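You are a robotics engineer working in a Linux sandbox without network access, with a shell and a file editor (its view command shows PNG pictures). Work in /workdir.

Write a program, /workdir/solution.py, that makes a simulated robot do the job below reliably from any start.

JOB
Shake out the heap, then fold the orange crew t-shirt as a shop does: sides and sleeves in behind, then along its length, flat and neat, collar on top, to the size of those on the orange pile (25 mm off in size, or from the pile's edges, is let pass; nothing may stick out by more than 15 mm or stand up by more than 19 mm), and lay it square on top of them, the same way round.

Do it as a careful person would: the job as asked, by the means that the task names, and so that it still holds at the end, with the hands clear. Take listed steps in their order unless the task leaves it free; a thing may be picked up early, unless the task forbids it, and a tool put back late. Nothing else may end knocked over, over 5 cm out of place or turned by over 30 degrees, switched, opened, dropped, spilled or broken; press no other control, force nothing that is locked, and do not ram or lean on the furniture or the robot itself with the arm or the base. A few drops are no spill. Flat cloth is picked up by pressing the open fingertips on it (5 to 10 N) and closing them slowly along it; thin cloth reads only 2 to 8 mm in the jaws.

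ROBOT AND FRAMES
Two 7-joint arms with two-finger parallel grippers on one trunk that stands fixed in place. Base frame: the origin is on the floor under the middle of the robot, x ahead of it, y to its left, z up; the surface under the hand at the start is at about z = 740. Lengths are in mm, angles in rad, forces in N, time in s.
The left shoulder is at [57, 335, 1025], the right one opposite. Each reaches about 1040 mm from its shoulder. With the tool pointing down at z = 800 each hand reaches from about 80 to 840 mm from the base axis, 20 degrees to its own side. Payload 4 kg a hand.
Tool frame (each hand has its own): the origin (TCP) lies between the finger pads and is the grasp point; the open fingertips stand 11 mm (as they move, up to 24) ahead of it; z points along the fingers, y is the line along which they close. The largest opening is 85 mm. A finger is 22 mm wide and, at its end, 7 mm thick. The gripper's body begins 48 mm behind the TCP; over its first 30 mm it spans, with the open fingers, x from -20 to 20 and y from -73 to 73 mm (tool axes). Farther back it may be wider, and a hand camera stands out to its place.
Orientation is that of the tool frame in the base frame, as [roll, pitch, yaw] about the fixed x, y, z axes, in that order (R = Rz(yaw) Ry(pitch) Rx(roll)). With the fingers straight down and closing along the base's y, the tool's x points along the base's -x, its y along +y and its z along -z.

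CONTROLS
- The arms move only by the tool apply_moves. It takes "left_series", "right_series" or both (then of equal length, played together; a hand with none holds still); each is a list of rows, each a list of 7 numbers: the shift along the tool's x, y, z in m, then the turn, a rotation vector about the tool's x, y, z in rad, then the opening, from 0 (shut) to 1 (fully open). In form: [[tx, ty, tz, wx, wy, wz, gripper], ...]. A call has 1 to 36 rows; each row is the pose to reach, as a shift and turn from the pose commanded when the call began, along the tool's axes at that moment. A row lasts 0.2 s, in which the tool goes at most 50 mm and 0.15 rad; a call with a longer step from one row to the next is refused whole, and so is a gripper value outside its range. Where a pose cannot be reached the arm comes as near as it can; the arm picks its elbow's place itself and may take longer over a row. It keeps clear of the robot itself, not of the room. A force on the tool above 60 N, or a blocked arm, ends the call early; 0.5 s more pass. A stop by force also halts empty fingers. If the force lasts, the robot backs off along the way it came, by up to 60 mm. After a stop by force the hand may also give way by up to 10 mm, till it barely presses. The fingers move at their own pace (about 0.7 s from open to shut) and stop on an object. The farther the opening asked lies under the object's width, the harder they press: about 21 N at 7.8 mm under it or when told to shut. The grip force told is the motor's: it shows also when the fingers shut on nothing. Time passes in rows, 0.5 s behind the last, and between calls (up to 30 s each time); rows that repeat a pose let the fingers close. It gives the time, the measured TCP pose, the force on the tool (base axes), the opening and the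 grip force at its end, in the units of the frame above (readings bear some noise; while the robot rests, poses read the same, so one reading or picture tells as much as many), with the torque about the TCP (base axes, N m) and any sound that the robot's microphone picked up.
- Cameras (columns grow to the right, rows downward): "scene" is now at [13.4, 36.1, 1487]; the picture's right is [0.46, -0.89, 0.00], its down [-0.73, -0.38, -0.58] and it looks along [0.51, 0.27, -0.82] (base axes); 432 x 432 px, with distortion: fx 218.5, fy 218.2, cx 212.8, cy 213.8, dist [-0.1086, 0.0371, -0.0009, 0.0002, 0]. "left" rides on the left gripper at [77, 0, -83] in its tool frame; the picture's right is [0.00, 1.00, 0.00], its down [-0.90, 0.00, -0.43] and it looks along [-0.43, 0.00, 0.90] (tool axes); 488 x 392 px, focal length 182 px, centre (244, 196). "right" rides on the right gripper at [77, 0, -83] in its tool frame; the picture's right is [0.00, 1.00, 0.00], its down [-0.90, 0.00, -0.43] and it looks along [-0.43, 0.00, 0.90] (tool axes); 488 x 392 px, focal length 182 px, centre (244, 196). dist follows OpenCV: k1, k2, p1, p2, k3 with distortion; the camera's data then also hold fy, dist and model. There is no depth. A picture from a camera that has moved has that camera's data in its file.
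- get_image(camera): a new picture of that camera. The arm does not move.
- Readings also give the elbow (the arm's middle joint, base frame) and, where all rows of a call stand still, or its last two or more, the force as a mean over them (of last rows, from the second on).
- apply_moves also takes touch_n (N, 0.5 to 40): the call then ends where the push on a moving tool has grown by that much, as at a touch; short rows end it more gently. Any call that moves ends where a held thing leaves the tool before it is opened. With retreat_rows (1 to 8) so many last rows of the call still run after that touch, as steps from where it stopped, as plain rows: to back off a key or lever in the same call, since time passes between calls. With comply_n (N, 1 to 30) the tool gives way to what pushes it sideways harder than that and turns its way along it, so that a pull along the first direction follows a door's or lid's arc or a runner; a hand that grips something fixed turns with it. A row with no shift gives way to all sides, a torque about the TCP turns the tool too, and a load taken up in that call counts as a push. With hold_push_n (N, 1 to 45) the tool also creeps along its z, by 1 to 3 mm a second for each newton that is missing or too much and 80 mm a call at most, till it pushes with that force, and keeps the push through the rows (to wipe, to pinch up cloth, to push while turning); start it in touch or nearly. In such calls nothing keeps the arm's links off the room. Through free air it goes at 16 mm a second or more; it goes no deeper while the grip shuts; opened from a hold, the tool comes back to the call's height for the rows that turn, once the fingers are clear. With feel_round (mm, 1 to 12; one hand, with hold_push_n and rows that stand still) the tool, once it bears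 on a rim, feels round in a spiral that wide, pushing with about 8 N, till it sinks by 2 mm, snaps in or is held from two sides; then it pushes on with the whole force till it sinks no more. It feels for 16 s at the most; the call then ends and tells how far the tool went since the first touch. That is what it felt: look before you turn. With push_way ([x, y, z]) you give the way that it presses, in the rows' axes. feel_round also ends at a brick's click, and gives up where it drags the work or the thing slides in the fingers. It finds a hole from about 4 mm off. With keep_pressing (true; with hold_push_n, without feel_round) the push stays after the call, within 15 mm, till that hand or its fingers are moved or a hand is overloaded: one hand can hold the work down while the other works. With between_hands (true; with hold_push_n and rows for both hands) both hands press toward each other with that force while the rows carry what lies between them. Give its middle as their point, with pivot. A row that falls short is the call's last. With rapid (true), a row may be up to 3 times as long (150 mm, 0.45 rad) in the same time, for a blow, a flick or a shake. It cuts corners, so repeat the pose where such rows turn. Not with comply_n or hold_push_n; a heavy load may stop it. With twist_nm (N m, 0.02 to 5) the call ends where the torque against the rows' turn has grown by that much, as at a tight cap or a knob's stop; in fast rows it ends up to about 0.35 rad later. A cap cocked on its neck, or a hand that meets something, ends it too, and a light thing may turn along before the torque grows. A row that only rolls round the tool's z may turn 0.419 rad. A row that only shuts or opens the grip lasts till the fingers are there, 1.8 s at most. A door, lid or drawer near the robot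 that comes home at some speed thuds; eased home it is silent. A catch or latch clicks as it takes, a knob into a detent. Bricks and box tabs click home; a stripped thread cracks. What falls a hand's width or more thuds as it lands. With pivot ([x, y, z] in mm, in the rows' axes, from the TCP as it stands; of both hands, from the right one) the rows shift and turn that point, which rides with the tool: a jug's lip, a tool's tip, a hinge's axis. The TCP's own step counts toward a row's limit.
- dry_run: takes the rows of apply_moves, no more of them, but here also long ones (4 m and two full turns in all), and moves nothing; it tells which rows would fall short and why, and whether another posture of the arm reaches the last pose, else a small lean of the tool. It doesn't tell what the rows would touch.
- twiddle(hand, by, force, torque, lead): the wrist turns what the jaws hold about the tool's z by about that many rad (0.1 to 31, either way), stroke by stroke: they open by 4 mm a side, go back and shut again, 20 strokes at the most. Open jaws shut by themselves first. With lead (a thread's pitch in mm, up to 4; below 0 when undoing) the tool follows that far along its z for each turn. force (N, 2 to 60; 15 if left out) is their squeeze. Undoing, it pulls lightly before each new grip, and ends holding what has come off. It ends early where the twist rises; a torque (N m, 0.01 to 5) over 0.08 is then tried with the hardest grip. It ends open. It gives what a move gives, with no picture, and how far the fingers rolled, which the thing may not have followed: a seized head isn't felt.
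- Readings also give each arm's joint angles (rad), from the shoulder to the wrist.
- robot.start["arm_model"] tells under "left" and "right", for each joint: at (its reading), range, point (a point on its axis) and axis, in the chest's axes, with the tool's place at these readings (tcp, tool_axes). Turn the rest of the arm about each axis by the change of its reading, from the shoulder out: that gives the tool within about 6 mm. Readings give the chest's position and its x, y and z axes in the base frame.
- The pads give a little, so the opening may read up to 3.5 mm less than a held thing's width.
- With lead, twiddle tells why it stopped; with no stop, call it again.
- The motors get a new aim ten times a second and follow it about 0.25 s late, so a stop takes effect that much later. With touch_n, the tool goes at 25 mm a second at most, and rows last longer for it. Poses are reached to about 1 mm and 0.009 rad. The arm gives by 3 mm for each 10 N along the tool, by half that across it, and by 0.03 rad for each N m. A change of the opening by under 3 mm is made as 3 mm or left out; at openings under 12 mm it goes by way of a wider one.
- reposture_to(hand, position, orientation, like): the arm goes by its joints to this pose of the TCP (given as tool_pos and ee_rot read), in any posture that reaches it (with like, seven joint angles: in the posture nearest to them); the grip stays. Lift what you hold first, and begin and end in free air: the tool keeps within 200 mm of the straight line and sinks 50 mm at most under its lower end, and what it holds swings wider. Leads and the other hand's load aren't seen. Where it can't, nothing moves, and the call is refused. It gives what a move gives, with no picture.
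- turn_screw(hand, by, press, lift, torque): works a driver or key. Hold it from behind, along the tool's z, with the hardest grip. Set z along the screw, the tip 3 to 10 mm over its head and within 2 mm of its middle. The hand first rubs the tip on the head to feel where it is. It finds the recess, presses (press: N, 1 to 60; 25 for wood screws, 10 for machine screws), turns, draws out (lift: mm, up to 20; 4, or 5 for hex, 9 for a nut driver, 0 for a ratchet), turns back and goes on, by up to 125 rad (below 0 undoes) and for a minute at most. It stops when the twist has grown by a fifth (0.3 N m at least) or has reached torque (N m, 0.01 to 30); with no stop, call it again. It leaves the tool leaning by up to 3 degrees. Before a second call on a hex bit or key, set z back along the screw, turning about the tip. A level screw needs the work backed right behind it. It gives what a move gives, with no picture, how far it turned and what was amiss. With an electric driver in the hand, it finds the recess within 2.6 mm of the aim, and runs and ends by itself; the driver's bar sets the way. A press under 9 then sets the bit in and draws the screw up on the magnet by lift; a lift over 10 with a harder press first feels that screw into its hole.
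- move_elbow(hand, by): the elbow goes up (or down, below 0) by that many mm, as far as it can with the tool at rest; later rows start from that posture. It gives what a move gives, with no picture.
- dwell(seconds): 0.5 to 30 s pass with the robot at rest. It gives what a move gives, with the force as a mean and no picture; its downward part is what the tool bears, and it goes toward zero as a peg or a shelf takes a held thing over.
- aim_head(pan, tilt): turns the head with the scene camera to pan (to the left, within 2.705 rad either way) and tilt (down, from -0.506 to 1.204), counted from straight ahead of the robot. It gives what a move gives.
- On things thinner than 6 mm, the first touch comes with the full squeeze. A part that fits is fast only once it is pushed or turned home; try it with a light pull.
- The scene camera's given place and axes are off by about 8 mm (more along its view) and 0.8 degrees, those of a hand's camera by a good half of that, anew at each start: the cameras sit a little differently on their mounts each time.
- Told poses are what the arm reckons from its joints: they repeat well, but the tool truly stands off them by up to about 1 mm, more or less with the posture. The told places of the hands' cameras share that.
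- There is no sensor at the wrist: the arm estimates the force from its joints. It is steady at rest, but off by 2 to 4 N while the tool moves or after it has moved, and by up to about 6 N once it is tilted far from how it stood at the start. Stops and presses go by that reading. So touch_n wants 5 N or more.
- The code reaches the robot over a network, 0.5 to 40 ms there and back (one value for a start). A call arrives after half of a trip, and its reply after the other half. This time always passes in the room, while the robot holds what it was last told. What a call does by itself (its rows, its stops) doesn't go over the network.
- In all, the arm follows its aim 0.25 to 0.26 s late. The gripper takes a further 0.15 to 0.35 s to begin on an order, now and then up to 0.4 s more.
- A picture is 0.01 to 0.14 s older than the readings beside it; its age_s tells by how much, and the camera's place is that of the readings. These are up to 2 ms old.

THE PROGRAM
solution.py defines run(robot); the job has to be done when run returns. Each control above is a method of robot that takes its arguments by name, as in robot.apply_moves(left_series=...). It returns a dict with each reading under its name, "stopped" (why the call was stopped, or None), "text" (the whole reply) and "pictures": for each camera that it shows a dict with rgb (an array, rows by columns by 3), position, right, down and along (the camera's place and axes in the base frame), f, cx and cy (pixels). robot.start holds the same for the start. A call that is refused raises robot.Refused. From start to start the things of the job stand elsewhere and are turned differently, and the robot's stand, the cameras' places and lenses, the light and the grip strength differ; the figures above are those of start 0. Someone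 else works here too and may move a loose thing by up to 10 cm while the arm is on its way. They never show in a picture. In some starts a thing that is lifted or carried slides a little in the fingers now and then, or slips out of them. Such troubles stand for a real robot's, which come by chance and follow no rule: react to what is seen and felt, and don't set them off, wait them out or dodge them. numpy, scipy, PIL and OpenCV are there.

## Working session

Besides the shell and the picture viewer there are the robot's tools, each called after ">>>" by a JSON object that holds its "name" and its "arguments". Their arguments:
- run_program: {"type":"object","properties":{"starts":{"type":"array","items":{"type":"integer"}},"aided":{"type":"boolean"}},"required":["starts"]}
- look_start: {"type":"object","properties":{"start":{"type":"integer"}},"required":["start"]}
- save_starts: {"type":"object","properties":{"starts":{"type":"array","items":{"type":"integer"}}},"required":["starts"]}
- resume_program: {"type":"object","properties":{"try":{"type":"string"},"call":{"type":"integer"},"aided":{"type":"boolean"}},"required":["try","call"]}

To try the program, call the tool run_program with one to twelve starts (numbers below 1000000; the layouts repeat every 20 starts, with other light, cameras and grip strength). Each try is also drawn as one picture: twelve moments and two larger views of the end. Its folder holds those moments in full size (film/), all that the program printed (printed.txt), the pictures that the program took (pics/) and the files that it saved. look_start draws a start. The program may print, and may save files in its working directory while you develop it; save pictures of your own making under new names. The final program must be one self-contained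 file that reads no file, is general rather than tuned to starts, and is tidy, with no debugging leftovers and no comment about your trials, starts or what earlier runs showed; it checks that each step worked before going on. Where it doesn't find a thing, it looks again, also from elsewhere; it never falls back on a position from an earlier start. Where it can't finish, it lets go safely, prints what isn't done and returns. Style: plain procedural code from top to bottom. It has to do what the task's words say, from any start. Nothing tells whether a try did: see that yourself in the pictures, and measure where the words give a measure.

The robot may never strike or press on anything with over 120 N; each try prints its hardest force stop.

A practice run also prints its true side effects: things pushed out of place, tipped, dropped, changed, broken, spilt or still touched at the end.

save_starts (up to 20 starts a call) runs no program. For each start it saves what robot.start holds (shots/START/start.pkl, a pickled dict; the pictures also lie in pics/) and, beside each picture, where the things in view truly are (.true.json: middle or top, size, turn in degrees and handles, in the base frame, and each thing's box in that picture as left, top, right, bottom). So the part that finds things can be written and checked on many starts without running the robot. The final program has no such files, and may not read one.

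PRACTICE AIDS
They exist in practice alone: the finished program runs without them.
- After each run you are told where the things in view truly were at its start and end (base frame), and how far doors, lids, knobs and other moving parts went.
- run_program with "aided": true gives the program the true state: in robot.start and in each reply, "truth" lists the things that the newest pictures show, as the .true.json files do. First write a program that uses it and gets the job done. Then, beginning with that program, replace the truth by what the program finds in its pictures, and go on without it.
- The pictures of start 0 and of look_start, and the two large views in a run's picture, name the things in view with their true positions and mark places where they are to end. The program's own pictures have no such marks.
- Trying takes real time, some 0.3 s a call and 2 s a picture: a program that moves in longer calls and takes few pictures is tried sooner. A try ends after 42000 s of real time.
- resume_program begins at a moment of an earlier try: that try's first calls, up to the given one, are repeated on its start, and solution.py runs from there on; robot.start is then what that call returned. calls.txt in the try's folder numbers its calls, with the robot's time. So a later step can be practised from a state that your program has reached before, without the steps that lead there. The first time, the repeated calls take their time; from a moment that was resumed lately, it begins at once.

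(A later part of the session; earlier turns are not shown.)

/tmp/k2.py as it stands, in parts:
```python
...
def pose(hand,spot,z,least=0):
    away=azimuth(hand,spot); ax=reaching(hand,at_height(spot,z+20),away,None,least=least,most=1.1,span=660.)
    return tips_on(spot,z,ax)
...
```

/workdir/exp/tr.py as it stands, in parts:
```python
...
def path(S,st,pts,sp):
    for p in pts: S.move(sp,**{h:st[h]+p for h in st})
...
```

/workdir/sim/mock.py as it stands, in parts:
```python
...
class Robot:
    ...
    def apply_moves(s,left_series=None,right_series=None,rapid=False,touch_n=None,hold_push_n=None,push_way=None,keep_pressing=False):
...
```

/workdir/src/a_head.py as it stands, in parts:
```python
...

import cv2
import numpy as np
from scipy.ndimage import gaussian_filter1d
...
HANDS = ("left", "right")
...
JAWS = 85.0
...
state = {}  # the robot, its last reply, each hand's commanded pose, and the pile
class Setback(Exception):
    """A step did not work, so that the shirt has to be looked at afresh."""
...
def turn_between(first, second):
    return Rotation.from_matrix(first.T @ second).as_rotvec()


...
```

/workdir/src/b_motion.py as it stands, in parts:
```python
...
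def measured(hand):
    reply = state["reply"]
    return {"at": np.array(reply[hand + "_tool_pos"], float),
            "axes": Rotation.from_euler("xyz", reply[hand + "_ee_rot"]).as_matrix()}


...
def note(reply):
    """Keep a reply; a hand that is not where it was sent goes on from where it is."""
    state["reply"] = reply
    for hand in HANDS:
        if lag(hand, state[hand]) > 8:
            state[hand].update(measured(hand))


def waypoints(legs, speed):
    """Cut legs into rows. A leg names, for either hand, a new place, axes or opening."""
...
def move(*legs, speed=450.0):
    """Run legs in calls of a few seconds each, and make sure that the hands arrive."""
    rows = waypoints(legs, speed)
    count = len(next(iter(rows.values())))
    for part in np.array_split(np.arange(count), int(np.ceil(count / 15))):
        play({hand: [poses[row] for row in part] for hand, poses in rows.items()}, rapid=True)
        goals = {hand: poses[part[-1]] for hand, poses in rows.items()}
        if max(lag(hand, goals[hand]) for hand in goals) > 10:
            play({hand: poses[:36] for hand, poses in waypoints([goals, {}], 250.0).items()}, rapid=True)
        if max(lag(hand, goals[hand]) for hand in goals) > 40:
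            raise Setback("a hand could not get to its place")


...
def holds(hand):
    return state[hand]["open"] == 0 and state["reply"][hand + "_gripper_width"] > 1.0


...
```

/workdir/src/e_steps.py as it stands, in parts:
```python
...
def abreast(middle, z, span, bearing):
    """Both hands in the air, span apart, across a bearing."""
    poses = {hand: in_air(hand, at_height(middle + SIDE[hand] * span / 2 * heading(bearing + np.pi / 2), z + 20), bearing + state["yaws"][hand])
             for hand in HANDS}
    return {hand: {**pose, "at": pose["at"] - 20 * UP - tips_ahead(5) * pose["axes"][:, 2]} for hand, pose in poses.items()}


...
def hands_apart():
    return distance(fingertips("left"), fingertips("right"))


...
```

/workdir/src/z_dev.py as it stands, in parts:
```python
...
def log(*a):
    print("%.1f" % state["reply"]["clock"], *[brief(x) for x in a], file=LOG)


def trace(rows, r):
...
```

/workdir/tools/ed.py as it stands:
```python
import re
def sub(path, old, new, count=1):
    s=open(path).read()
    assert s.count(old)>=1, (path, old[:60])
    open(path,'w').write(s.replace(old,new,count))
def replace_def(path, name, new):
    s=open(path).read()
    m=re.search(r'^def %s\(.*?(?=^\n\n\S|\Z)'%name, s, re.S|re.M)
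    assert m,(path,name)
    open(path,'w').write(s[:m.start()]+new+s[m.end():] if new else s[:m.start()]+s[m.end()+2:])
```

```bash
cd /workdir; cat src/e_steps.py
```

```text
# ---------------------------------------------------------------- handling cloth

LAYER = 2.0
PARKED = {"left": (480, 660, 1150), "right": (420, -340, 1200)}


def camera_over(hand, spot, z, yaw=None, lean=0.42):
    """The pose, with open jaws, that puts the hand's camera at a height over a spot."""
    axes = pointing(azimuth(hand, spot) if yaw is None else yaw, lean)
    return {"at": at_height(spot, z) - axes @ CAMERA_ON_HAND, "axes": axes, "open": JAWS}


def picture_from_above(spot):
    """The right hand's picture of what lies at a spot; always taken alike, so that the camera's errors cancel."""
    move({"left": {**in_air("left", PARKED["left"]), "open": JAWS}, "right": camera_over("right", spot - [30, 0], 1230, 0.0, 0.15)}, {}, speed=650.0)
    return snap("right")


def look():
    """Take the empty hands up, and find the shirt with their cameras."""
    poses = {"left": camera_over("left", (345, 380), 1400, 0.0, 0.41), "right": camera_over("right", (400, 60), 1300, 0.7)}
    poses = {hand: poses[hand] for hand in HANDS if not holds(hand)}
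    move(poses, {}, speed=650.0)
    pictures = [snap(hand) for hand in poses]
    shirt = {**shirt_in(pictures), "picture": pictures[0]}
    if shirt["area"] > 165000 and not state["head"]:
        adjust_head_camera(shirt)
    for hand in poses:
        untwist(hand)
    return shirt


def pressing(hand, spot, level, axes, width, force):
    """The pose in which fingertips that have just been set down at a level press with about a force."""
    excess = state["reply"][hand + "_wrist_force"][2] - force
    return tips_on(spot, max(level + np.clip(excess / 3.3, -3.0, 10.0), TABLE + 1.0) - 1.0, axes, width)


def press_and_shut(spots, axes, width, layers, force):
    """Set the open fingertips on the cloth, close them along it and lift a little."""
    level = TABLE + LAYER * layers - 2.5
    above = {hand: {**tips_on(spots[hand], level + 70, axes[hand], width), "open": width} for hand in spots}
    above.update({hand: in_air(hand, PARKED[hand]) for hand in HANDS if hand not in spots and not holds(hand)})
    move(above, {}, {**{hand: tips_on(spots[hand], level, axes[hand], width) for hand in spots}, "speed": 200.0}, speed=650.0)
    down = {hand: pressing(hand, spots[hand], level, axes[hand], width / 2, force)["at"] for hand in spots}
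    move({hand: {"at": down[hand] - 3 * np.cross(axes[hand][:, 1], UP), "open": 0.6 * width} for hand in spots},
         {hand: {"at": down[hand], "open": 0.0} for hand in spots})
    move({"rows": 3}, shifted(spots, 25 * UP))


def pinch(spots, axes, inward, width, layers=2, force=8.0, tilt=0.0, thickness=(1.0, JAWS)):
    """Pinch the cloth at a spot for each hand, till it has a thickness in the jaws.

    With too little a hand tries again harder and farther in, with too much more lightly.
    With a tilt, the outer finger stands lower than the inner one, and scoops up the edge.
    """
    closing = {hand: axes[hand][:, 1] * np.sign(axes[hand][:2, 1] @ (inward - spots[hand])) for hand in spots}
    axes = {hand: rotation(tilt * np.cross(closing[hand], UP)) @ axes[hand] for hand in spots}
    wanting, effort = list(spots), 0
    for attempt in (1, 2, 3):
        again = {hand: spots[hand] + 8 * max(effort, 0) * unit(inward - spots[hand]) for hand in wanting}
        log("pinch", again, width * 1.22 ** effort)  # DEV
        press_and_shut(again, axes, min(width * 1.22 ** effort, JAWS), layers, force + 2 * effort)
        got = {hand: state["reply"][hand + "_gripper_width"] for hand in spots}
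        wanting = [hand for hand in spots if not thickness[0] < got[hand] < thickness[1]]
        if not wanting or attempt == 3:
            break
        if any(holds(hand) for hand in wanting):
            spread_out(wanting, TABLE + LAYER * layers, width, 40)
        effort += 1 if got[wanting[0]] <= thickness[0] else -1
    if not all(holds(hand) for hand in spots):
        let_go(list(spots))
        raise Setback("the fingers closed on nothing")


def let_go(hands, away=(0.0, 0.0), width=40.0):
    """Open the jaws where they are, and take them up clear of the cloth."""
    move({hand: {"open": width} for hand in hands}, shifted(hands, at_height(away, 4)), shifted(hands, at_height(away, 100)), speed=300.0)


def spread_out(hands, level, width=52.0, rise=100):
    """Let go by opening the fingertips while they press, which draws the pinched cloth flat again."""
    spots = {hand: fingertips(hand)[:2] for hand in hands}
    move({hand: tips_on(spots[hand], level, state[hand]["axes"]) for hand in hands}, speed=150.0)
    down = {hand: pressing(hand, spots[hand], level, state[hand]["axes"], width / 2, 6.0) for hand in hands}
    move(down, {hand: {"open": width} for hand in hands}, {hand: {"at": down[hand]["at"] + rise * UP} for hand in hands}, speed=300.0)


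def shake(hands, times):
    carry(hands, *[shifted(hands, -110 * UP), shifted(hands, 0 * UP)] * times, {"rows": 2}, speed=600.0)


def abreast(middle, z, span, bearing):
    """Both hands in the air, span apart, across a bearing."""
    poses = {hand: in_air(hand, at_height(middle + SIDE[hand] * span / 2 * heading(bearing + np.pi / 2), z + 20), bearing + state["yaws"][hand])
             for hand in HANDS}
    return {hand: {**pose, "at": pose["at"] - 20 * UP - tips_ahead(5) * pose["axes"][:, 2]} for hand, pose in poses.items()}


def fingertips(hand):
    return state[hand]["at"] + tips_ahead(5) * state[hand]["axes"][:, 2]


def hands_apart():
    return distance(fingertips("left"), fingertips("right"))


# ---------------------------------------------------------------- shaking out

HANGING_HEIGHT = 1545.0
# For each hand: where it lets the shirt hang, the way it then draws it, and where the other hand waits.
DRAWING = {"left": ((590, 100), 1.6, (480, -260)), "right": ((450, 255), -0.42, (520, 640))}


def take_lowest_point(hand):
    """Hang and shake the shirt from one hand, trail it onto the table, and pinch its end with the other.

    Gives the length of cloth between the hands.
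    """
    other = OTHER[hand]
    spot, bearing, aside = DRAWING[hand]
    spot, way = np.array(spot, float), heading(bearing)
    legs = [shifted([hand], 80 * UP), {hand: in_air(hand, at_height(spot, 1150)), other: in_air(other, at_height(aside, 1080))}]
    if holds(other):
        legs += [{other: {"open": JAWS}}]
    carry([hand], *legs, {hand: in_air(hand, at_height(spot, HANGING_HEIGHT))}, speed=600.0)
    for arm in HANDS:
        untwist(arm)
    shake([hand], 2)
    picture = snap("scene")
    across = heading(angle_of(spot - picture["position"][:2]) + np.pi / 2)
    length = np.clip(HANGING_HEIGHT - hanging_in(picture, state[hand]["at"], across)["outline"][:, 1].min(), 380, 740)
    log("hang", hand, length)  # DEV
    for again in (False, True):
        trail = [{hand: in_air(hand, at_height(spot + gone * way, TABLE + length - sunk))} for gone, sunk in ((50, 5), (200, 80), (420, 175))]
        trail[-1][other] = camera_over(other, spot + 185 * way - 110 * heading(azimuth(other, spot)), 1140)
        back = [{other: in_air(other, at_height(aside, 1080))}, {hand: in_air(hand, at_height(spot, TABLE + length + 150)), "rows": 7}]
        carry([hand], *back * again, *trail, {}, speed=400.0)
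        tip = tip_of(shirt_in([snap(other)])["outline"], -way, 18)
        trailing = distance(tip, fingertips(hand)[:2])
        length = fingertips(hand)[2] - TABLE + 0.65 * trailing
        log("trail", trailing, length)  # DEV
        if trailing > 130:
            break
        length -= 70
    if not within_reach(other, tip) or trailing < 100:
        raise Setback("the end of the shirt is out of reach")
    axes = table_axes(other, tip, bearing)
    if other == "left":  # turned about, so that its wrist has room to turn with the shirt later
        move({other: {"axes": pointing(1.2)}}, speed=650.0)
        axes = table_axes(other, tip, bearing - 0.25) @ rotation(np.pi * UP)
    state["yaws"][other] = np.pi / 2 if other == "left" else 0.0
    pinch({other: tip}, {other: axes}, tip + 100 * way, 50.0)
    return length


def raise_between(slack, taut):
    """Lift the shirt between both hands, stretch it from a slack span till it pulls, and shake it.

    Gives the span, and how far the shirt hangs down.
    """
    middle, z = np.array([540.0, 340.0]), 1430.0
    carry(HANDS, shifted(HANDS, 70 * UP), abreast(middle, 1130, min(slack, hands_apart() + 100), 0.0),
          abreast(middle, z, slack, 0.0), {}, speed=550.0)
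    play(waypoints([abreast(middle, z, taut, 0.0)], 50.0), touch_n=6.0)
    span = hands_apart() - 14 * bool(state["reply"]["stopped"])
    log("span", slack, taut, span)  # DEV
    wide, low = abreast(middle, z, span, 0.0), abreast(middle, z - 110, span, 0.0)
    carry(HANDS, wide, low, wide, low, wide, {"rows": 2}, speed=600.0)
    return span, z - hanging_in(snap("scene"), at_height(middle, z), np.array([0.0, 1.0]))["outline"][:, 1].min()


def lay_down(span, depth):
    """Lower the hanging shirt till it touches and draw it out flat, turning so that its collar comes near.

    The left hand lets go; the right one holds on, just above the pile's height.
    """
    anchor, reach = np.array([376.0, 595.0]), min(depth, 430)
    course = [(-50, depth + 35, -0.2), (-35, depth - 10, -0.24), (55, depth - 40, -0.43),
              (0.5 * reach, 0.55 * depth, -0.66), (reach - 110, 125, -0.68), (reach, 62, -0.68)]
    legs = [abreast(anchor + gone * heading(bearing) - 138 * heading(bearing + np.pi / 2), TABLE + height, span, bearing)
            for gone, height, bearing in course]
    corner = legs[-1]["left"]["at"][:2] + tips_ahead(5) * legs[-1]["left"]["axes"][:2, 2]
    legs[-1]["left"] = tips_on(corner, TABLE + 25, table_axes("left", corner, state["yaws"]["left"] - 0.68))
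    carry(HANDS, {**legs[0], "rows": 7}, {"rows": 2})
    peek("lay")  # DEV
    carry(HANDS, *legs[1:-1], {**legs[-1], "speed": 250.0}, speed=350.0)
    spread_out(["left"], TABLE + 5)


def lay_from_far_ends(hand):
    """From a hold at any point, find far ends of the shirt by hanging it, and lay it out between two of them."""
    for _ in range(3):
        length = take_lowest_point(hand)
        hand = OTHER[hand]
        if length > 610:
            break
    span, depth = raise_between(min(length - 60, 650), min(length + 110, 720))
    log("depth", depth)  # DEV
    lay_down(span, np.clip(depth, 300, 620))


def take_with(hand, spot, inward):
    other = OTHER[hand]
    move({other: in_air(other, PARKED[other]), hand: in_air(hand, at_height(spot, 1000))}, speed=650.0)
    pinch({hand: spot}, {hand: table_axes(hand, spot, angle_of(spot - inward))}, inward, 50.0, layers=3)
    state["yaws"][hand] = 0.0


def take_anywhere(shirt, bearing=None):
    """Pinch the outline where it lies toward a bearing, or else where it sticks out farthest."""
    rim = np.array([point for point in shirt["outline"] if any(within_reach(hand, point) for hand in HANDS)])
    if not len(rim):
        raise Setback("the shirt is out of reach")
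    rays = rim - shirt["middle"]
    lengths = np.linalg.norm(rays, axis=1)
    best = np.argmax(lengths if bearing is None else rays @ heading(bearing) / lengths)
    spot = tip_of(rim[np.linalg.norm(rim - rim[best], axis=1) < 60], unit(rays[best]), 20)
    take_with("right" if distance(spot, SHOULDER["right"][:2]) < 880 else "left", spot, shirt["middle"])


def lies_on_diagonal(shirt, fit):
    """Whether the shirt lies flat and face down, but for one corner of the hem that is folded over its back."""
    if fit["score"] < 850 or fit["ink"] > 300 or abs(wrapped(fit["angle"] - np.pi / 2 - 0.08)) > 0.25 or not holds("right"):
        return False
    crease = edge_line(unplaced(fit, shirt["outline"]), -1, (120, 380))
    log("crease", crease, np.polyval(crease, 247), unplaced(fit, fingertips("right")[:2]))  # DEV
    return abs(np.polyval(crease, 247)) < 45 and abs(crease[0] + 1.04) < 0.25


def shake_out():
    """Open the shirt out until it lies on its diagonal; gives it and the pattern's place."""
    while True:
        held = [hand for hand in HANDS if holds(hand)]
        if held:
            lay_from_far_ends(held[0])
        shirt = look()
        fit = fit_pattern(shirt)
        log_fit(fit, shirt)  # DEV
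        if lies_on_diagonal(shirt, fit) or held and MOCK:
            return shirt, fit
        check_time()
        if not holds("right"):
            state["tries"] += 1
            take_anywhere(shirt, None if shirt["area"] < 100000 else np.pi + 0.9 * (-1) ** state["tries"])
```

```bash
cd /workdir; cat src/f_fold.py
```

```text
# ---------------------------------------------------------------- folding

SIDE_LEVELS = np.linspace(20, 615, 44)  # the levels above the hem at which the sides' creases are checked


def arch(first, target, start, end, height):
    """Poses along an arch on which a flap hangs without pulling, turning from one orientation to another."""
    (tilt, yaw), (last_tilt, last_yaw) = tilt_and_yaw(start), tilt_and_yaw(end)
    return [tips_on(first + share * (target - first), TABLE + height + 0.42 * distance(target, first) * np.sin(np.pi * share),
                    rotation(tilt + share * (last_tilt - tilt)) @ pointing(yaw + share * wrapped(last_yaw - yaw)))
            for share in np.linspace(0.125, 1, 8)]


def swing_over(arches):
    """Carry what the hands hold along an arch for each, slowing down at the end."""
    legs = [dict(zip(arches, poses)) for poses in zip(*arches.values())]
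    carry(list(arches), *legs[:-1], {**legs[-1], "speed": 200.0}, {}, speed=450.0)


def fold_over(anchor, crease, outward, grips, slack, ending, layers):
    """Carry what the hands hold over a crease's places in an anchored frame, till the cloth folds there, and let go.

    grips are the places where the held cloth would lie flat, slack is what the bend takes up on the way
    of each hand, and ending gives the last orientation of a hand that has to turn with the cloth.
    """
    start, out = {hand: state[hand]["axes"] for hand in HANDS}, turned(outward, anchor["angle"])
    along = turned(out, np.pi / 2)
    ends = placed(follow(anchor, snap("scene")), crease[[0, len(crease) // 2, -1]])
    targets = {hand: mirrored(grips[hand], line) + slack[hand] * out for hand, line in zip(HANDS, (ends[:2], ends[1:]))}
    way_back, first = {hand: [] for hand in HANDS}, 0
    for _ in range(4):
        arches = {hand: arch(grips[hand], targets[hand], start[hand], ending.get(hand, table_axes(hand, targets[hand], None, 0.55)),
                             LAYER * layers + 12) for hand in HANDS}
        swing_over({hand: way_back[hand] + arches[hand][first:] for hand in HANDS})
        picture = snap("scene")
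        frame = follow(anchor, picture)
        places = placed(frame, crease)
        gaps = edge_gaps(picture, places, np.tile(out, (len(places), 1)), TABLE + 1.6 * layers, 70)
        lines = {hand: line_near((places - targets[hand]) @ along, gaps, 140) for hand in HANDS}
        short = [lines[hand][0] for hand in HANDS]
        log("short", lines, gaps[::3])  # DEV
        if max(short) < 8 and min(short) > -11:
            break
        for hand in HANDS:
            targets[hand] = targets[hand] - np.clip(1.9 * lines[hand][0], -80, 80) * out
        if outward[0]:  # a sleeve can swing, so that the crease turns
            targets["right"] += np.clip(-200 * lines["right"][1], -30, 30) * along
        first = 3 if min(short) < -11 else 6
        way_back = {hand: arches[hand][-2:first - 2:-1] for hand in HANDS}
    move(shifted(HANDS, -7 * UP), speed=150.0)
    let_go(HANDS, -38 * out, 24.0)
    return frame


def held_places():
    return {hand: fingertips(hand)[:2] for hand in HANDS}


def open_flap(shirt, fit):
    """Turn the folded corner of the hem out, so that the shirt lies open; the left hand keeps it.

    The corner is found by the hem's stitching and the shadow of the side's edge.
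    """
    stitch = 208 + faint_line(shirt["picture"], fit, np.array([208, 430]), np.array([0, -150]), [1, 0], 33, [(-7, 0.5), (0, -1), (7, 0.5)])
    edge = 480 + faint_line(shirt["picture"], fit, np.array([180, 480]), np.array([-110, 0]), [0, 1], 48, [(-4, 1), (3, -1)])
    log("flap", stitch, edge)  # DEV
    spot, target = placed(fit, [stitch - 3, edge - 17]), placed(fit, [-168, 30])
    pinch({"left": spot}, {"left": table_axes("left", spot, 1.5)}, placed(fit, [0, 247]), 25.0, layers=VARIANT["flap"], force=2.0, thickness=(1.0, 3.85))
    swing_over({"left": arch(spot, target, state["left"]["axes"], table_axes("left", target), 42)})
    anchor = anchored(fit, shirt, [1, 0.55], 262)
    if follow(anchor, snap("scene"))["in place"] < 0.35 and not MOCK:
        raise Setback("the shirt did not open flat")
    return anchor


def strip_width(up):
    """How wide the shirt is folded: a little narrower toward the hem, which is to lie hidden."""
    return state["pile"]["size"][1] + np.interp(up, [0, 320, 620], [VARIANT["taper"], -14, -10])


def fold_right_side(frame):
    """Fold the side whose sleeve and corner the hands hold onto the back."""
    grips = {"left": placed(frame, [-212, 20]), "right": held_places()["right"] + turned([0, -12], frame["angle"])}
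    return fold_over(frame, np.c_[-strip_width(SIDE_LEVELS) / 2, SIDE_LEVELS], [-1, 0], grips, {"left": 34, "right": 50},
                     {"right": pointing(1.1, 0.55, 1.25)}, 5)


def fold_left_side(shirt, fit):
    """Fold the other side onto the back, so that the strip is as wide as the pile."""
    local = unplaced(fit, shirt["outline"])
    middles = edges_across(local, -1, SIDE_LEVELS) + strip_width(SIDE_LEVELS) / 2
    middle = np.polyval(np.polyfit(SIDE_LEVELS, middles, 1), SIDE_LEVELS)
    middle += np.percentile((middles - middle)[SIDE_LEVELS > 320], 25)
    crease = np.c_[middle + strip_width(SIDE_LEVELS) / 2, SIDE_LEVELS]
    points = {"right": best_spot(shirt, fit, "right", [1, 0.5], 16), "left": best_spot(shirt, fit, "left", [1, -1], 16)}
    log("side", points, middles[::3], middle[[0, -1]])  # DEV
    if points["left"][0] - crease[0, 0] < 40 or points["right"][0] - crease[-1, 0] < 90:
        raise Setback("a side does not lie out for folding")
    spots = {hand: placed(fit, points[hand]) for hand in HANDS}
    pinch(spots, {hand: table_axes(hand, spots[hand], None, lean) for hand, lean in zip(HANDS, (0.58, 0.86))}, placed(fit, [0, 300]), 38.0)
    return fold_over(anchored(fit, shirt, [-1, 0], -60), crease, [1, 0], held_places(), {"left": 10, "right": 54},
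                     {"right": pointing(-0.5, 0.35, 1.1)}, 6)


def strip_in(shirt, fit):
    """The pattern's frame, set square on the upper part of the folded shirt, and the outline in it."""
    local = unplaced(fit, shirt["outline"])
    low, high = local[:, 1].min(), local[:, 1].max()
    sides = np.array([edge_line(local, side, (max(low + 40, high - 450), high - 65)) for side in (-1, 1)])
    log("strip", [edges_across(local, side, np.linspace(low + 40, high - 65, 7)) for side in (-1, 1)], low, high)  # DEV
    middle = sides.mean(0)
    frame = {"origin": placed(fit, [middle[1], 0]), "angle": fit["angle"] - middle[0]}
    return frame, unplaced(frame, shirt["outline"])


def fold_length(shirt, fit):
    """Fold the hem up over the back, so that the packet is as long as those on the pile."""
    frame, local = strip_in(shirt, fit)
    level, bearing = local[:, 1].max() - state["pile"]["size"][0] + 6, frame["angle"] - np.pi / 2
    points = {}
    for hand in HANDS:
        up = edge_at(local, 80 * SIDE[hand], -1) + 19
        points[hand] = np.array([np.polyval(edge_line(local, SIDE[hand], (up + 15, up + 90)), up) - VARIANT["hemin"] * SIDE[hand], up])
    spots = {hand: placed(frame, points[hand]) for hand in HANDS}
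    pinch(spots, {hand: table_axes(hand, spots[hand]) for hand in HANDS}, placed(frame, [0, 130]), 2 * VARIANT["hemin"] + 16, layers=3, force=9.0, tilt=0.1)
    aside = turned([(points["left"][0] + points["right"][0]) / 2, 0], frame["angle"])
    ending = {hand: pointing(bearing - SIDE[hand] * 2.3, 0.45, bearing - SIDE[hand] * 2.1) for hand in HANDS}
    return fold_over(anchored(frame, shirt, [0, 1], level + 90), np.linspace([110, level], [-110, level], 30), [0, -1],
                     {hand: spot - aside for hand, spot in held_places().items()}, {"left": 72, "right": 60}, ending, 12)


def holding(grip, middle, z, bearing, slope=0.0):
    """Both hands at the packet's fold, to either side of a point; the packet runs down from it, sloping toward a bearing."""
    toward_collar = at_height(np.sin(slope) * heading(bearing), -np.cos(slope))
    poses = {}
    for hand in HANDS:
        tips = at_height(middle + SIDE[hand] * grip["half"] * heading(bearing + np.pi / 2), z) + SIDE[hand] * grip["stagger"] * toward_collar
        axes = rotation(at_height(-0.15 * SIDE[hand] * heading(bearing), 0)) @ in_air(hand, tips, bearing + grip[hand])["axes"]
        poses[hand] = {"at": tips - tips_ahead(5) * axes[:, 2], "axes": axes}
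    return poses


def lift_onto_pile(frame):
    """Lift the packet by its fold, and lay it on the pile with its front up and its collar away."""
    find_pile(state["pile"]["origin"])
    packet, pile = shirt_in([picture_from_above(placed(frame, [0, 490]))], TABLE + 16), state["pile"]
    frame, local = strip_in(packet, frame)
    low = local[:, 1].min()
    half = np.mean([side * edges_across(local, side, low + np.array([35, 50])) for side in (-1, 1)]) - VARIANT["inset"]
    crease = [edge_at(local, SIDE[hand] * (half - 15), -1) for hand in HANDS]
    length = local[:, 1].max() - np.mean(crease)
    log("packet", half, crease, length)  # DEV
    spots = {hand: placed(frame, [SIDE[hand] * half, up + 18]) for hand, up in zip(HANDS, crease)}
    start, bearing = np.mean(list(spots.values()), axis=0), frame["angle"] - np.pi / 2
    pinch(spots, {hand: table_axes(hand, spots[hand], bearing - SIDE[hand] * 1.45, 0.2) for hand in HANDS}, packet["middle"],
          64.0, layers=3, tilt=0.16, thickness=(5.0, JAWS))
    grip = {"half": half, "stagger": (crease[0] - crease[1]) / 2, **{hand: angle_of(state[hand]["axes"][:, 0]) - bearing for hand in HANDS}}
    clear, way = pile["top"] + length + 25, -(length - 15) * heading(bearing)
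    rising = [holding(grip, start + 0.7 * (1 - np.cos(phase)) * way, TABLE + 25 + (length - 15) * np.sin(phase), bearing, phase - 1.57)
              for phase in (0.4, 0.8, 1.2, 1.57)]
    far, near = length / 2 + 20, -length / 2 + 27
    course = [(far, length + 25, 0.0), (far, length - 10, 0.0), (far - 40, length - 40, 0.1), (far - 120, length - 115, 0.4),
              (near + 120, 135, 0.9), (near + 40, 60, 1.3), (near, 22, 1.5)]
    legs = [holding(grip, placed(pile, [along, 0]), pile["top"] + height, pile["angle"], slope) for along, height, slope in course]
    carry(HANDS, *rising, holding(grip, start + 0.5 * way, clear, bearing), legs[0], {"rows": 2}, speed=350.0)
    peek("over pile")  # DEV
    carry(HANDS, *legs[1:], {}, speed=250.0)
    let_go(HANDS, -48 * heading(pile["angle"]), 30.0)
    move({"left": in_air("left", (450, 250, 1100))}, speed=650.0)


def bumps_on_pile():
    """The places where the laid shirt stands up from its usual level, and by how much; the highest first."""
    pile = state["pile"]
    pictures = [picture_from_above(pile["origin"] + [0, aside]) for aside in (60, -60)]
    places = placed(pile, np.stack(np.meshgrid(np.arange(-165, 150, 1.5), np.arange(-118, 119, 1.5), indexing="ij"), -1))
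    heights = heights_at(pictures, places, pile["top"] + np.arange(-10, 70, 2.0))
    log("heights", np.percentile(heights, [5, 50, 95, 100]))  # DEV
    heights, bumps = heights - np.median(heights), []
    for _ in range(4):
        top = np.unravel_index(heights.argmax(), heights.shape)
        bumps.append((places[top], heights[top]))
        heights[np.linalg.norm(places - places[top], axis=-1) < 42] = 0
    log("bumps", [[*unplaced(pile, place), height] for place, height in bumps])  # DEV
    return bumps


def pat_flat():
    """Press down whatever stands up from the laid shirt; gives the height of the highest bump that is left."""
    for again in (True, False):
        bumps = bumps_on_pile()
        if not again or bumps[0][1] < 10:
            return bumps[0][1]
        legs = []
        for place in [place for place, height in bumps if height > 8]:
            high, low = ({"right": {**tips_on(place, state["pile"]["top"] + z, table_axes("right", place), 22), "open": 22.0}} for z in (62, VARIANT["pat"]))
            legs += [high, {**low, "speed": 130.0}, {}, high]
        move(legs[0], {}, speed=650.0)
        move(*legs[1:], speed=400.0)


def overhang():
    """How far the cloth reaches beyond the pile's near, right, far and left edge."""
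    pile = state["pile"]
    found = patches(orange_at([picture_from_above(pile["origin"])], at_height(GRID, pile["top"] + 6)), GRID, 40000)
    local = unplaced(pile, min(found, key=lambda patch: distance(patch["middle"], pile["origin"]))["outline"])
    return np.r_[-local.min(0), local.max(0)] - np.tile(pile["size"] / 2, 2)
```

```bash
cd /workdir; cat src/g_run.py src/z_dev.py; cat build.sh
```

```text
# ---------------------------------------------------------------- the job

def check_time():
    if state["reply"]["clock"] > TIME_LIMIT:
        raise TimeoutError


def find_pile(spot):
    """Look for the pile near a spot, till it is seen from straight above."""
    for _ in range(4):
        found = patches(orange_at([picture_from_above(spot)], at_height(GRID, TABLE + 32)), GRID, 40000)
        if not found:
            spot = spot + [-90, 0]
            continue
        pile = rectangle_of(min(found, key=lambda patch: patch["middle"][1])["outline"])
        spot, last = pile["origin"], spot
        if distance(spot, last) < 25:
            break
    state["pile"] = {**pile, "top": TABLE + 39}
    log("pile", state["pile"])  # DEV


def free_hands(keep_one=False):
    """Set down what the hands hold, and open them. A single hand that holds the shirt up may keep it."""
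    if keep_one and holds("right"):
        return let_go(["left"])
    held = [hand for hand in HANDS if holds(hand) and state[hand]["at"][2] > TABLE + 120]
    try:
        if len(held) == 2:
            span = min(hands_apart(), 500)
            move(abreast(np.array([450.0, 330.0]), 1100, span, 0.0), abreast(np.array([700.0, 330.0]), TABLE + 110, span, 0.0))
        elif held:
            hand, other = held[0], OTHER[held[0]]
            move(shifted([other], 60 * UP), {other: in_air(other, at_height(DRAWING[hand][2], 1080)), hand: in_air(hand, [480, 280, 1300])},
                 {hand: in_air(hand, [620, 280, TABLE + 130])})
    except Setback:
        pass
    let_go(HANDS)


def begin(robot):
    state.update(robot=robot, reply=robot.start, tries=0, head={}, yaws={"left": 0.0, "right": 0.0})
    for hand in HANDS:
        state[hand] = {**measured(hand), "open": JAWS}
    unwound = {hand: azimuth(hand, state[hand]["at"]) - SIDE[hand] * robot.start[hand + "_joint angles"][6] / 2 for hand in HANDS}
    move({hand: {"at": state[hand]["at"] + 60 * UP, "axes": pointing(unwound[hand])} for hand in HANDS},
         {"left": camera_over("left", (560, 480), 1250), "right": camera_over("right", (590, -250), 1230, 0.0, 0.15)}, speed=650.0)
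    note(robot.aim_head(pan=0.3, tilt=0.6))
    find_pile(np.array([620.0, -250.0]))


def fold_and_lay(frame):
    frame = fold_right_side(frame)
    state["folding"] = True  # DEV
    shirt = look()
    fit = settle(frame, *resample(shirt["outline"], 4))
    log_fit(fit, shirt)  # DEV
    frame = fold_left_side(shirt, fit)
    lift_onto_pile(fold_length(look(), frame))
    state["all"] = True  # DEV
    bump, beyond = pat_flat(), overhang()
    log("END", bump, beyond)  # DEV
    finale()  # DEV


def run(robot):
    begin(robot)
    setbacks = 0
    while True:
        try:
            if setbacks:
                check_time()
                free_hands(keep_one=setbacks % 3 > 0)
            fold_and_lay(open_flap(*shake_out()))
            return
        except Setback as setback:
            log("SETBACK", setback)  # DEV
            setbacks += 1
            if setbacks > 12 or state.get('folding'):
                return
        except TimeoutError:
            print("out of time")
            return


import os, re, time
START = int(re.findall(r"\d+", os.getcwd())[-1])
TIME_LIMIT = float(os.environ.get("TL", 80))
MOCK = "/local/" in os.getcwd()
K = int(os.environ.get("VAR", START)) % 12
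VARIANT = dict(flap=(5.25, 5.9)[K % 2], taper=(-34, -52)[K // 2 % 2], hemin=(14, 22)[(K + K // 4) % 2], inset=(17, 27)[K // 3 % 2], pat=(15, 10)[K // 6])
T0 = time.time()
LOG = open("log.txt", "w", buffering=1)


def brief(x):
    if isinstance(x, dict):
        return "{" + " ".join("%s=%s" % (k, brief(v)) for k, v in x.items()) + "}"
    if isinstance(x, (np.ndarray, list, tuple)):
        return "[" + ",".join(brief(v) for v in x) + "]"
    return ("%.0f" if abs(x) > 8 else "%.2f") % x if isinstance(x, (float, np.floating)) else str(x)


def log(*a):
    print("%.1f" % state["reply"]["clock"], *[brief(x) for x in a], file=LOG)


def trace(rows, r):
    import inspect
    who = [f.function for f in inspect.stack()[2:7] if f.function not in ("move", "carry", "<module>")][:2]
    log("  .", "<".join(who), len(next(iter(rows.values()))), *["| %s %s F%s w%.1f lag%.0f q%s" % (h[0], brief(r[h + "_tool_pos"]), np.round(r[h + "_wrist_force"]).astype(int).tolist(), r[h + "_gripper_width"], lag(h, rows[h][-1]), np.round(r[h + "_joint angles"], 1).tolist()) for h in rows], r["stopped"] or "", "t%d" % (time.time() - T0))
    state.setdefault("tape", []).append({h: [(p["at"].tolist(), p["axes"].tolist(), p["open"]) for p in v] for h, v in rows.items()})
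    if "/local/" in os.getcwd():
        import json
        json.dump(state["tape"], open("tape.json", "w"))


def trace_truth(camera, r):
    if camera == "scene":
        import json
        state.setdefault("arms", []).append({k: np.asarray(v).tolist() for k, v in state["reply"].items() if k.endswith(("_elbow", "_tool_pos", "_ee_rot"))})
        json.dump(state["arms"], open("arms.json", "w"))
    t = r.get("truth") or []
    t = t["things"] if isinstance(t, dict) else t
    log("  pic", camera, *[{k: v for k, v in th.items() if k not in ("name", "box")} for th in t if camera != "right" or state.get("all") if th["name"].startswith("orange") or state.get("all")])


def log_fit(fit, shirt):
    log("FIT", dict(score=fit["score"], origin=fit["origin"], angle=wrapped(fit["angle"]), ink=fit["ink"], face=fit.get("face"), area=shirt["area"] / 1000, neck=share_met(fit, (-85, 85), (600, 700)),
                    sh=[share_met(fit, (s * 85, s * 200), (600, 700)) for s in (-1, 1)], sl=[share_met(fit, (s * 200, s * 400), (380, 700)) for s in (-1, 1)],
                    side=[share_met(fit, (s * 235, s * 260), (30, 370)) for s in (-1, 1)], hem=[share_met(fit, (s * 150, s * 250), (0, 100)) for s in (-1, 1)]))


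def peek(tag, both=False):
    log(tag)
    snap("scene")


def profile(tag):
    log(tag)
    state["all"] = tag == "end"
    snap("scene")


def finale():
    pile = state["pile"]
    move({"left": camera_over("left", pile["origin"] + [-60, 400], 1000, -1.3, 0.75)}, {}, speed=650.0)
    snap("left")


def from_flat(robot):
    begin(robot)
    fit = {"origin": np.array([930.0, 250.0]), "angle": np.pi / 2 + 0.07, "score": 0, "ink": 0}
    shirt = look()
    fit = settle(fit, *resample(shirt["outline"], 4))
    spots = {"left": placed(fit, [-222, 20]), "right": placed(fit, [-330, 520])}
    pinch(spots, {"left": table_axes("left", spots["left"]), "right": table_axes("right", spots["right"], -0.68)}, placed(fit, [0, 300]), 40.0)
    fold_and_lay(anchored(fit, shirt, [1, 0.55], 262))
#!/bin/bash
cd /workdir; cat src/[a-g]_*.py src/z_dev.py > solution.py
```

```bash
cd /workdir; for d in runs/014_*; do echo "== $d"; grep -E " (crease|short|side|flap|packet|SETBACK|END) " $d/log.txt | cut -c1-260; done
```

```text
== runs/014_start160
59.0 crease [-0.90,226] 4.79 [-247,573]
59.0 flap 203 469
73.3 short {left=[10,-0.04] right=[14,0.02]} [7.35,11,15,17,19,19,19,18,18,nan,nan,nan,nan,nan,13]
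75.6 short {left=[-6.89,-0.03] right=[-4.77,0.01]} [-9,-6.21,-3.72,-1.81,-0.72,-0.26,-0.18,-0.37,-0.28,nan,nan,nan,nan,nan,-4.88]
81.5 side {right=[348,507] left=[229,20]} [10,6.86,4.24,3.87,3.87,6.85,6.85,7.20,5.22,3.12,2.10,4.41,6.73,9,8] [3.56,3.81]
93.4 short {left=[-5.47,-0.00] right=[-1.78,0.03]} [-6.76,-5.57,-4.22,-6.25,-6.43,-7.27,-7.56,-5.93,-4.69,-7.35,-6.57,-4.81,-2.40,2.38,5.78]
109.9 short {left=[17,0.02] right=[15,0.01]} [18,19,18,16,15,15,15,15,16,16]
112.7 short {left=[7.72,0.04] right=[1.36,0.03]} [9,9,7.59,5.29,3.63,3.88,2.89,2.01,1.64,1.78]
121.3 packet 104 [324,326] 344
159.2 END 23 [5.59,27,21,25]
== runs/014_start161
58.8 crease [-0.85,220] 9 [-228,580]
58.8 flap 204 471
75.6 short {left=[-3.28,-0.05] right=[10,0.00]} [-6.50,-2.06,2.65,3.37,4.66,7.12,10,11,12,nan,nan,nan,nan,nan,nan]
77.3 short {left=[-4.69,-0.03] right=[4.84,-0.00]} [-8,-3.55,0.27,1.22,1.02,2.17,2.51,4.92,6.37,nan,nan,nan,nan,nan,5.41]
83.9 side {right=[347,509] left=[227,18]} [12,4.84,0.38,0.39,-0.61,-6.01,-6.08,-8,-10,-14,-17,-19,-17,-17,-13] [2.37,-25]
95.0 short {left=[-1.90,-0.00] right=[-4.93,0.00]} [-3.25,-1.71,-1.48,-1.55,-1.41,-0.68,-2.56,-4.56,-5.30,-6.47,-7.74,-6.19,-4.93,-2.98,-2.91]
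113.5 short {left=[11,0.01] right=[12,-0.02]} [-11,14,13,10,8,7.88,9,10,13,15]
116.1 short {left=[7.58,-0.00] right=[8,-0.00]} [1.06,9,8,7.08,7.39,7.29,9,10,9,7.31]
118.9 short {left=[3.02,0.01] right=[0.82,0.01]} [-0.76,3.99,2.95,1.75,1.41,2.62,3.70,2.95,1.52,-0.53]
127.0 packet 112 [329,327] 349
170.6 END 7.78 [8,37,28,47]
== runs/014_start162
55.0 crease [-0.85,236] 26 [-253,584]
55.0 flap 210 479
67.3 short {left=[-5.69,-0.02] right=[3.31,-0.02]} [-12,-4.56,-2.69,-1.25,-0.97,-1.27,-1.77,-1.69,-0.55,nan,nan,nan,nan,nan,5.95]
72.9 side {right=[346,509] left=[224,33]} [9,3.68,2.56,1.36,1.20,1.52,1.36,1.68,-0.17,-2.04,-1.43,-12,-15,-12,-5.39] [2.22,-16]
84.2 short {left=[13,0.00] right=[16,0.03]} [13,12,12,16,17,14,11,12,12,11,13,15,18,20,21]
86.4 short {left=[-0.81,0.02] right=[2.73,0.01]} [-3.11,-0.91,0.91,1.78,3.22,4.65,2.96,1.67,0.46,0.34,1.83,2.28,4.19,3.80,3.13]
102.4 short {left=[21,0.09] right=[5.62,0.08]} [22,22,20,17,13,10,10,9,6.33,5.00]
105.2 short {left=[2.78,0.05] right=[-3.70,0.03]} [4.49,4.03,2.67,0.85,-1.26,-3.72,-4.22,-6.31,-4.55,0.68]
115.4 packet 118 [333,328] 332
152.8 END 7.87 [9,35,10,33]
== runs/014_start163
59.2 crease [-0.97,262] 22 [-239,587]
59.2 flap 213 498
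72.0 short {left=[-9,-0.04] right=[0.00,0.00]} [-11,-9,-5.40,-1.90,-0.45,-0.07,-0.19,0.45,5.22,nan,nan,nan,nan,nan,nan]
78.1 side {right=[349,507] left=[241,31]} [12,5.00,2.61,0.97,-2.17,-4.19,-5.09,-4.87,-7.47,-9,-10,-15,-17,-11,-5.90] [3.66,-17]
89.1 short {left=[-5.05,0.03] right=[11,0.05]} [-6.93,-3.25,-3.74,-3.02,0.18,2.01,0.16,1.17,4.19,4.96,6.43,10,13,16,19]
91.1 short {left=[-0.65,0.01] right=[2.27,0.02]} [-2.96,-1.11,1.20,0.75,2.38,1.71,-0.30,-2.19,-2.26,-1.22,0.56,2.03,3.23,5.00,7.13]
108.0 short {left=[23,0.12] right=[1.84,0.09]} [25,27,23,16,10,6.26,4.89,3.54,3.79,3.58]
110.7 short {left=[3.20,0.05] right=[-1.76,0.01]} [4.99,4.74,3.60,1.25,-1.98,-4.65,-7.53,-5.12,-0.91,3.86]
120.7 packet 118 [324,311] 341
176.8 END 11 [12,38,33,21]
== runs/014_start164
58.5 crease [-0.94,258] 26 [-247,574]
58.5 flap 219 497
70.2 short {left=[5.58,-0.03] right=[14,-0.01]} [4.01,6.36,7.26,11,13,13,13,13,nan,nan,nan,nan,nan,nan,15]
71.9 short {left=[2.59,-0.01] right=[1.33,0.01]} [0.07,3.66,4.31,4.39,5.13,4.73,5.22,5.39,nan,nan,nan,nan,nan,nan,0.72]
77.6 side {right=[344,500] left=[234,20]} [5.25,2.89,1.85,-0.84,-1.21,-1.91,-1.62,-1.99,-3.15,-3.22,-2.29,0.95,-4.75,0.16,5.06] [-1.99,-3.87]
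87.0 short {left=[-19,0.02] right=[-7.41,0.03]} [-21,-17,-19,-17,-15,-13,-12,-11,-12,-13,-11,-9,-6.67,-4.19,-3.03]
90.7 short {left=[-2.68,0.02] right=[2.55,0.01]} [-4.82,-1.81,-2.80,-0.21,3.21,3.11,2.19,1.13,0.35,-0.77,-0.69,0.84,3.54,5.01,7.31]
109.9 short {left=[16,0.08] right=[3.29,0.04]} [17,17,14,10,7.59,6.24,3.57,0.54,3.69,7.54]
112.7 short {left=[-0.86,0.02] right=[-2.65,0.00]} [-2.17,-0.78,-0.43,-0.96,-1.64,-4.97,-6.78,-9,-2.72,4.41]
122.3 packet 122 [321,303] 355
167.4 END 12 [15,40,29,28]
== runs/014_start165
54.9 crease [-0.76,221] 32 [-266,555]
97.0 crease [-0.75,259] 74 [-263,572]
== runs/014_start166
56.8 crease [-0.87,238] 22 [-273,574]
56.8 flap 227 480
67.8 short {left=[-4.24,0.03] right=[10,-0.07]} [-6.05,-4.81,-5.80,-7.94,-10,-14,-14,-13,nan,nan,nan,nan,nan,nan,13]
69.6 short {left=[4.18,0.05] right=[2.11,-0.03]} [3.45,2.68,1.68,-0.89,-4.78,-7.36,-9,-12,nan,nan,nan,nan,nan,4.76,3.16]
76.5 side {right=[346,510] left=[220,22]} [130,18,22,25,32,38,45,46,43,41,34,29,16,14,9] [34,12]
87.7 short {left=[-6.73,0.02] right=[0.28,0.02]} [-13,-6.44,-3.17,-0.48,-0.58,-1.79,-3.07,-5.12,-3.55,-3.94,-3.30,-0.84,2.60,3.56,2.14]
104.8 short {left=[28,0.00] right=[32,-0.03]} [29,30,28,26,26,24,24,29,34,37]
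107.6 short {left=[-5.07,-0.04] right=[7.32,-0.07]} [-4.49,-2.15,-4.98,-7.00,-4.43,-0.45,0.03,2.85,12,13]
117.7 packet 100 [344,332] 345
150.3 END 9 [16,34,29,22]
== runs/014_start167
59.1 crease [-0.92,249] 21 [-282,542]
59.1 flap 224 482
72.1 SETBACK a move was stopped: stopped in row 8 (left hand): the held thing left the tool; the commanded pose is now the measured one
114.2 crease [-1.01,270] 22 [-284,545]
114.2 flap 223 485
126.0 short {left=[-10,0.03] right=[-0.57,-0.05]} [-24,-10,-12,-14,-16,-18,-23,nan,nan,nan,nan,nan,nan,2.52,2.28]
131.9 side {right=[349,515] left=[216,38]} [256,8,13,19,27,33,42,47,43,40,37,29,21,12,9] [66,11]
142.1 short {left=[16,-0.01] right=[13,0.03]} [nan,15,11,18,19,15,12,9,7.10,6.48,8,12,17,20,17]
144.6 short {left=[-4.49,0.05] right=[4.36,0.02]} [nan,-7.67,-1.17,6.60,7.67,8,4.37,1.58,-0.85,0.13,1.60,3.57,7.08,9,7.87]
161.2 short {left=[21,0.01] right=[19,0.01]} [21,21,21,21,18,18,20,19,22,nan]
164.0 short {left=[6.95,0.02] right=[5.66,-0.00]} [7.20,6.81,8,7.19,5.04,0.71,0.76,4.25,7.75,9]
174.5 packet 108 [338,331] 344
214.6 END 8 [18,31,21,17]
== runs/014_start168
57.8 crease [-1.02,262] 11 [-240,567]
57.8 flap 216 485
70.1 short {left=[-0.77,-0.06] right=[14,0.00]} [-3.74,0.93,4.57,7.45,10,11,14,16,nan,nan,nan,nan,nan,nan,13]
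71.9 short {left=[-0.51,-0.05] right=[3.28,0.02]} [-3.04,0.51,2.97,6.89,9,9,10,9,nan,nan,nan,nan,nan,nan,2.49]
77.5 side {right=[347,506] left=[226,20]} [0.25,-2.45,-6.88,-9,-9,-10,-12,-14,-15,-15,-17,-20,-16,-13,-9] [-8,-21]
87.6 short {left=[4.13,-0.04] right=[-3.37,0.01]} [2.89,4.68,1.86,-4.66,-3.87,-3.93,-5.30,-7.96,-7.26,-5.80,-3.96,-3.17,-3.44,-1.62,-2.19]
103.0 short {left=[20,0.08] right=[6.49,0.06]} [21,21,20,19,15,8,2.21,4.97,8,9]
105.8 short {left=[7.50,0.05] right=[1.95,0.01]} [11,10,7.91,3.84,-1.04,-2.56,0.26,1.04,2.98,4.68]
113.7 packet 117 [314,326] 342
152.2 END 11 [0.86,35,21,35]
== runs/014_start169
55.3 crease [-0.88,240] 22 [-270,540]
55.3 flap 231 485
70.1 SETBACK a move was stopped: stopped in row 9 (left hand): the held thing left the tool; the commanded pose is now the measured one
112.4 crease [-0.85,239] 29 [-267,553]
112.4 flap 232 472
128.8 short {left=[-1.43,0.04] right=[15,-0.07]} [-6.89,-1.32,-3.16,-6.70,-7.37,-12,-15,-18,nan,nan,nan,nan,nan,17,18]
130.7 short {left=[-0.13,0.05] right=[1.87,-0.04]} [-5.15,-0.75,-1.88,-6.12,-8,-14,-18,nan,nan,nan,nan,nan,nan,4.98,4.91]
136.7 side {right=[349,515] left=[221,23]} [181,13,17,23,30,33,43,49,50,47,38,36,21,17,10] [45,15]
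146.1 short {left=[3.53,-0.00] right=[0.76,0.02]} [nan,1.81,5.01,4.75,4.58,3.11,-0.26,-3.46,-3.85,-3.82,-1.75,0.85,3.43,2.59,1.92]
164.2 short {left=[19,0.01] right=[21,-0.02]} [21,21,19,19,18,14,10,19,21,24]
167.2 short {left=[-0.02,0.02] right=[5.30,-0.05]} [3.13,2.52,0.07,-3.72,-10,-11,-9,2.00,5.32,15]
177.6 packet 117 [337,328] 349
229.4 END 10 [16,53,31,33]
== runs/014_start170
53.5 crease [-1.03,323] 68 [-302,544]
96.9 crease [-0.98,248] 5.42 [-314,541]
96.9 flap 198 467
114.5 short {left=[1.51,-0.01] right=[14,-0.04]} [-1.62,2.25,3.34,3.34,2.66,1.46,nan,nan,nan,nan,nan,nan,nan,12,21]
116.2 short {left=[1.51,-0.00] right=[-3.14,-0.04]} [-0.32,2.13,2.56,1.71,-0.07,nan,nan,nan,nan,nan,nan,nan,-7.26,-3.64,5.58]
123.2 side {right=[347,498] left=[222,26]} [110,21,25,30,34,38,43,48,53,53,40,36,35,35,22] [36,35]
135.0 short {left=[-21,0.02] right=[-14,0.06]} [nan,-21,-19,-17,nan,nan,nan,nan,-22,-20,-19,-16,-12,-10,-3.19]
138.0 short {left=[2.48,-0.01] right=[-5.04,0.01]} [nan,0.89,3.39,nan,nan,nan,nan,nan,nan,-6.72,-6.36,-4.92,-3.65,-5.33,-3.46]
153.7 short {left=[33,0.04] right=[24,0.04]} [35,32,32,31,30,29,26,26,nan,nan]
156.5 short {left=[0.45,0.02] right=[-1.67,0.01]} [2.49,1.22,-0.43,-2.68,-3.34,-0.74,-0.49,-2.25,0.51,nan]
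166.4 SETBACK a hand could not get to its place
== runs/014_start171
55.0 crease [-0.90,238] 16 [-270,545]
55.0 flap 226 480
66.5 short {left=[1.89,0.08] right=[13,-0.09]} [-34,2.55,-1.69,-11,-17,-17,-15,-16,nan,nan,nan,nan,nan,19,18]
68.3 short {left=[1.95,0.04] right=[1.91,-0.03]} [-3.70,2.35,0.11,-4.28,-6.16,-7.93,-12,nan,nan,nan,nan,nan,-9,6.42,7.27]
75.3 side {right=[344,512] left=[219,16]} [220,12,14,19,27,27,31,35,38,38,35,31,20,18,14] [36,17]
86.2 short {left=[-8,0.01] right=[-1.40,0.05]} [-11,-7.63,-7.88,-5.65,-6.46,-6.50,-7.84,-9,-10,-9,-6.76,-3.76,0.68,3.31,3.40]
97.2 SETBACK a move was stopped: stopped in row 2 (left hand): the held thing left the tool; the commanded pose is now the measured one
```

```bash
cd /workdir; python3 - <<'EOF'
import sys
sys.path[:0]=['tools']
from ed import *

# --- motion: a stop because something "left the tool" is harmless where the hands still hold
sub('src/a_head.py','import cv2\n','import re\n\nimport cv2\n')
replace_def('src/b_motion.py','play','''def send(rows, **options):
    """Send one call's rows; gives the reason why it was stopped, if it was."""
    series = {}
    for hand, poses in rows.items():
        at, axes = state[hand]["at"], state[hand]["axes"]
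        series[hand + "_series"] = [[*(axes.T @ (pose["at"] - at) / 1000).tolist(),
                                     *turn_between(axes, pose["axes"]).tolist(),
                                     float(np.clip(pose["open"] / JAWS, 0, 1))] for pose in poses]
    try:
        reply = state["robot"].apply_moves(**series, **options)
    except state["robot"].Refused as refusal:
        log("REFUSED", refusal)  # DEV
        raise Setback("a move was refused: %s" % refusal) from None
    for hand, poses in rows.items():
        state[hand] = dict(poses[-1])
    note(reply)
    trace(rows, reply)  # DEV
    if reply["stopped"] or not options.get("rapid"):
        for hand in rows:
            state[hand].update(measured(hand))
    return reply["stopped"]


def play(rows):
    """Run one call's rows. Where some of the cloth leaves the fingers but they still hold, go on."""
    keeping = [hand for hand in HANDS if holds(hand) and (hand not in rows or rows[hand][-1]["open"] == 0)]
    for _ in range(3):
        stopped = send(rows, rapid=True)
        if not stopped:
            return
        row = re.search(r"row (\\d+).*left the tool", stopped)
        if not row or not all(holds(hand) for hand in keeping):
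            break
        rows = waypoints([dict(zip(rows, poses)) for poses in list(zip(*rows.values()))[int(row[1]) - 1:] or [{}]], 650.0)
    raise Setback("a move was stopped: %s" % stopped)
''')
sub('src/b_motion.py','''rows = waypoints([dict(zip(rows, poses)) for poses in list(zip(*rows.values()))[int(row[1]) - 1:] or [{}]], 650.0)''',
 '''legs = [dict(zip(rows, poses)) for poses in zip(*rows.values())]
        rows = waypoints(legs[min(int(row[1]), len(legs)) - 1:], 650.0)''')
sub('src/b_motion.py','for hand, poses in rows.items()}, rapid=True)\n        goals','for hand, poses in rows.items()})\n        goals')
sub('src/b_motion.py','waypoints([goals, {}], 250.0).items()}, rapid=True)','waypoints([goals, {}], 250.0).items()})')
sub('src/e_steps.py','''    play(waypoints([abreast(middle, z, taut, 0.0)], 50.0), touch_n=6.0)
    span = hands_apart() - 14 * bool(state["reply"]["stopped"])
''','''    pulled = send(waypoints([abreast(middle, z, taut, 0.0)], 50.0), touch_n=6.0)
    span = hands_apart() - 14 * bool(pulled)
''')
EOF
grep -n "play(\|send(" src/*.py; sed -n 1,60p tools/ff.py; sed -n 1,40p tools/clr.py
```

```text
src/b_motion.py:45:def send(rows, **options):
src/b_motion.py:68:def play(rows):
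src/b_motion.py:72:        stopped = send(rows, rapid=True)
src/b_motion.py:88:        play({hand: [poses[row] for row in part] for hand, poses in rows.items()})
src/b_motion.py:91:            play({hand: poses[:36] for hand, poses in waypoints([goals, {}], 250.0).items()})
src/e_steps.py:167:    pulled = send(waypoints([abreast(middle, z, taut, 0.0)], 50.0), touch_n=6.0)
import sys,os; sys.path[:0]=['/workdir/sim','/workdir/tools']
import numpy as np, mock
def st(c,r):
    a=np.pi+0.07; c.flat(np.array([930,250])+336*np.array([np.cos(a),np.sin(a)]),a,up=-1); c.step(200)
for sd in sys.argv[1].split(','): mock.go('/workdir/solution.py',int(sd),True,'f',par={k:float(v) for k,v in (x.split('=') for x in sys.argv[2:])},state=st,entry='from_flat')
import sys,pickle; sys.path[:0]=['/workdir/sim']
import kin, numpy as np
fr=pickle.load(open(sys.argv[1]+'/frames.pkl','rb'))
print(' '.join('%.1f:%d'%(t,kin.clearance(a['left'][0],a['right'][0])['arms']) for t,X,a in fr if kin.clearance(a['left'][0],a['right'][0])['arms']<70))
```

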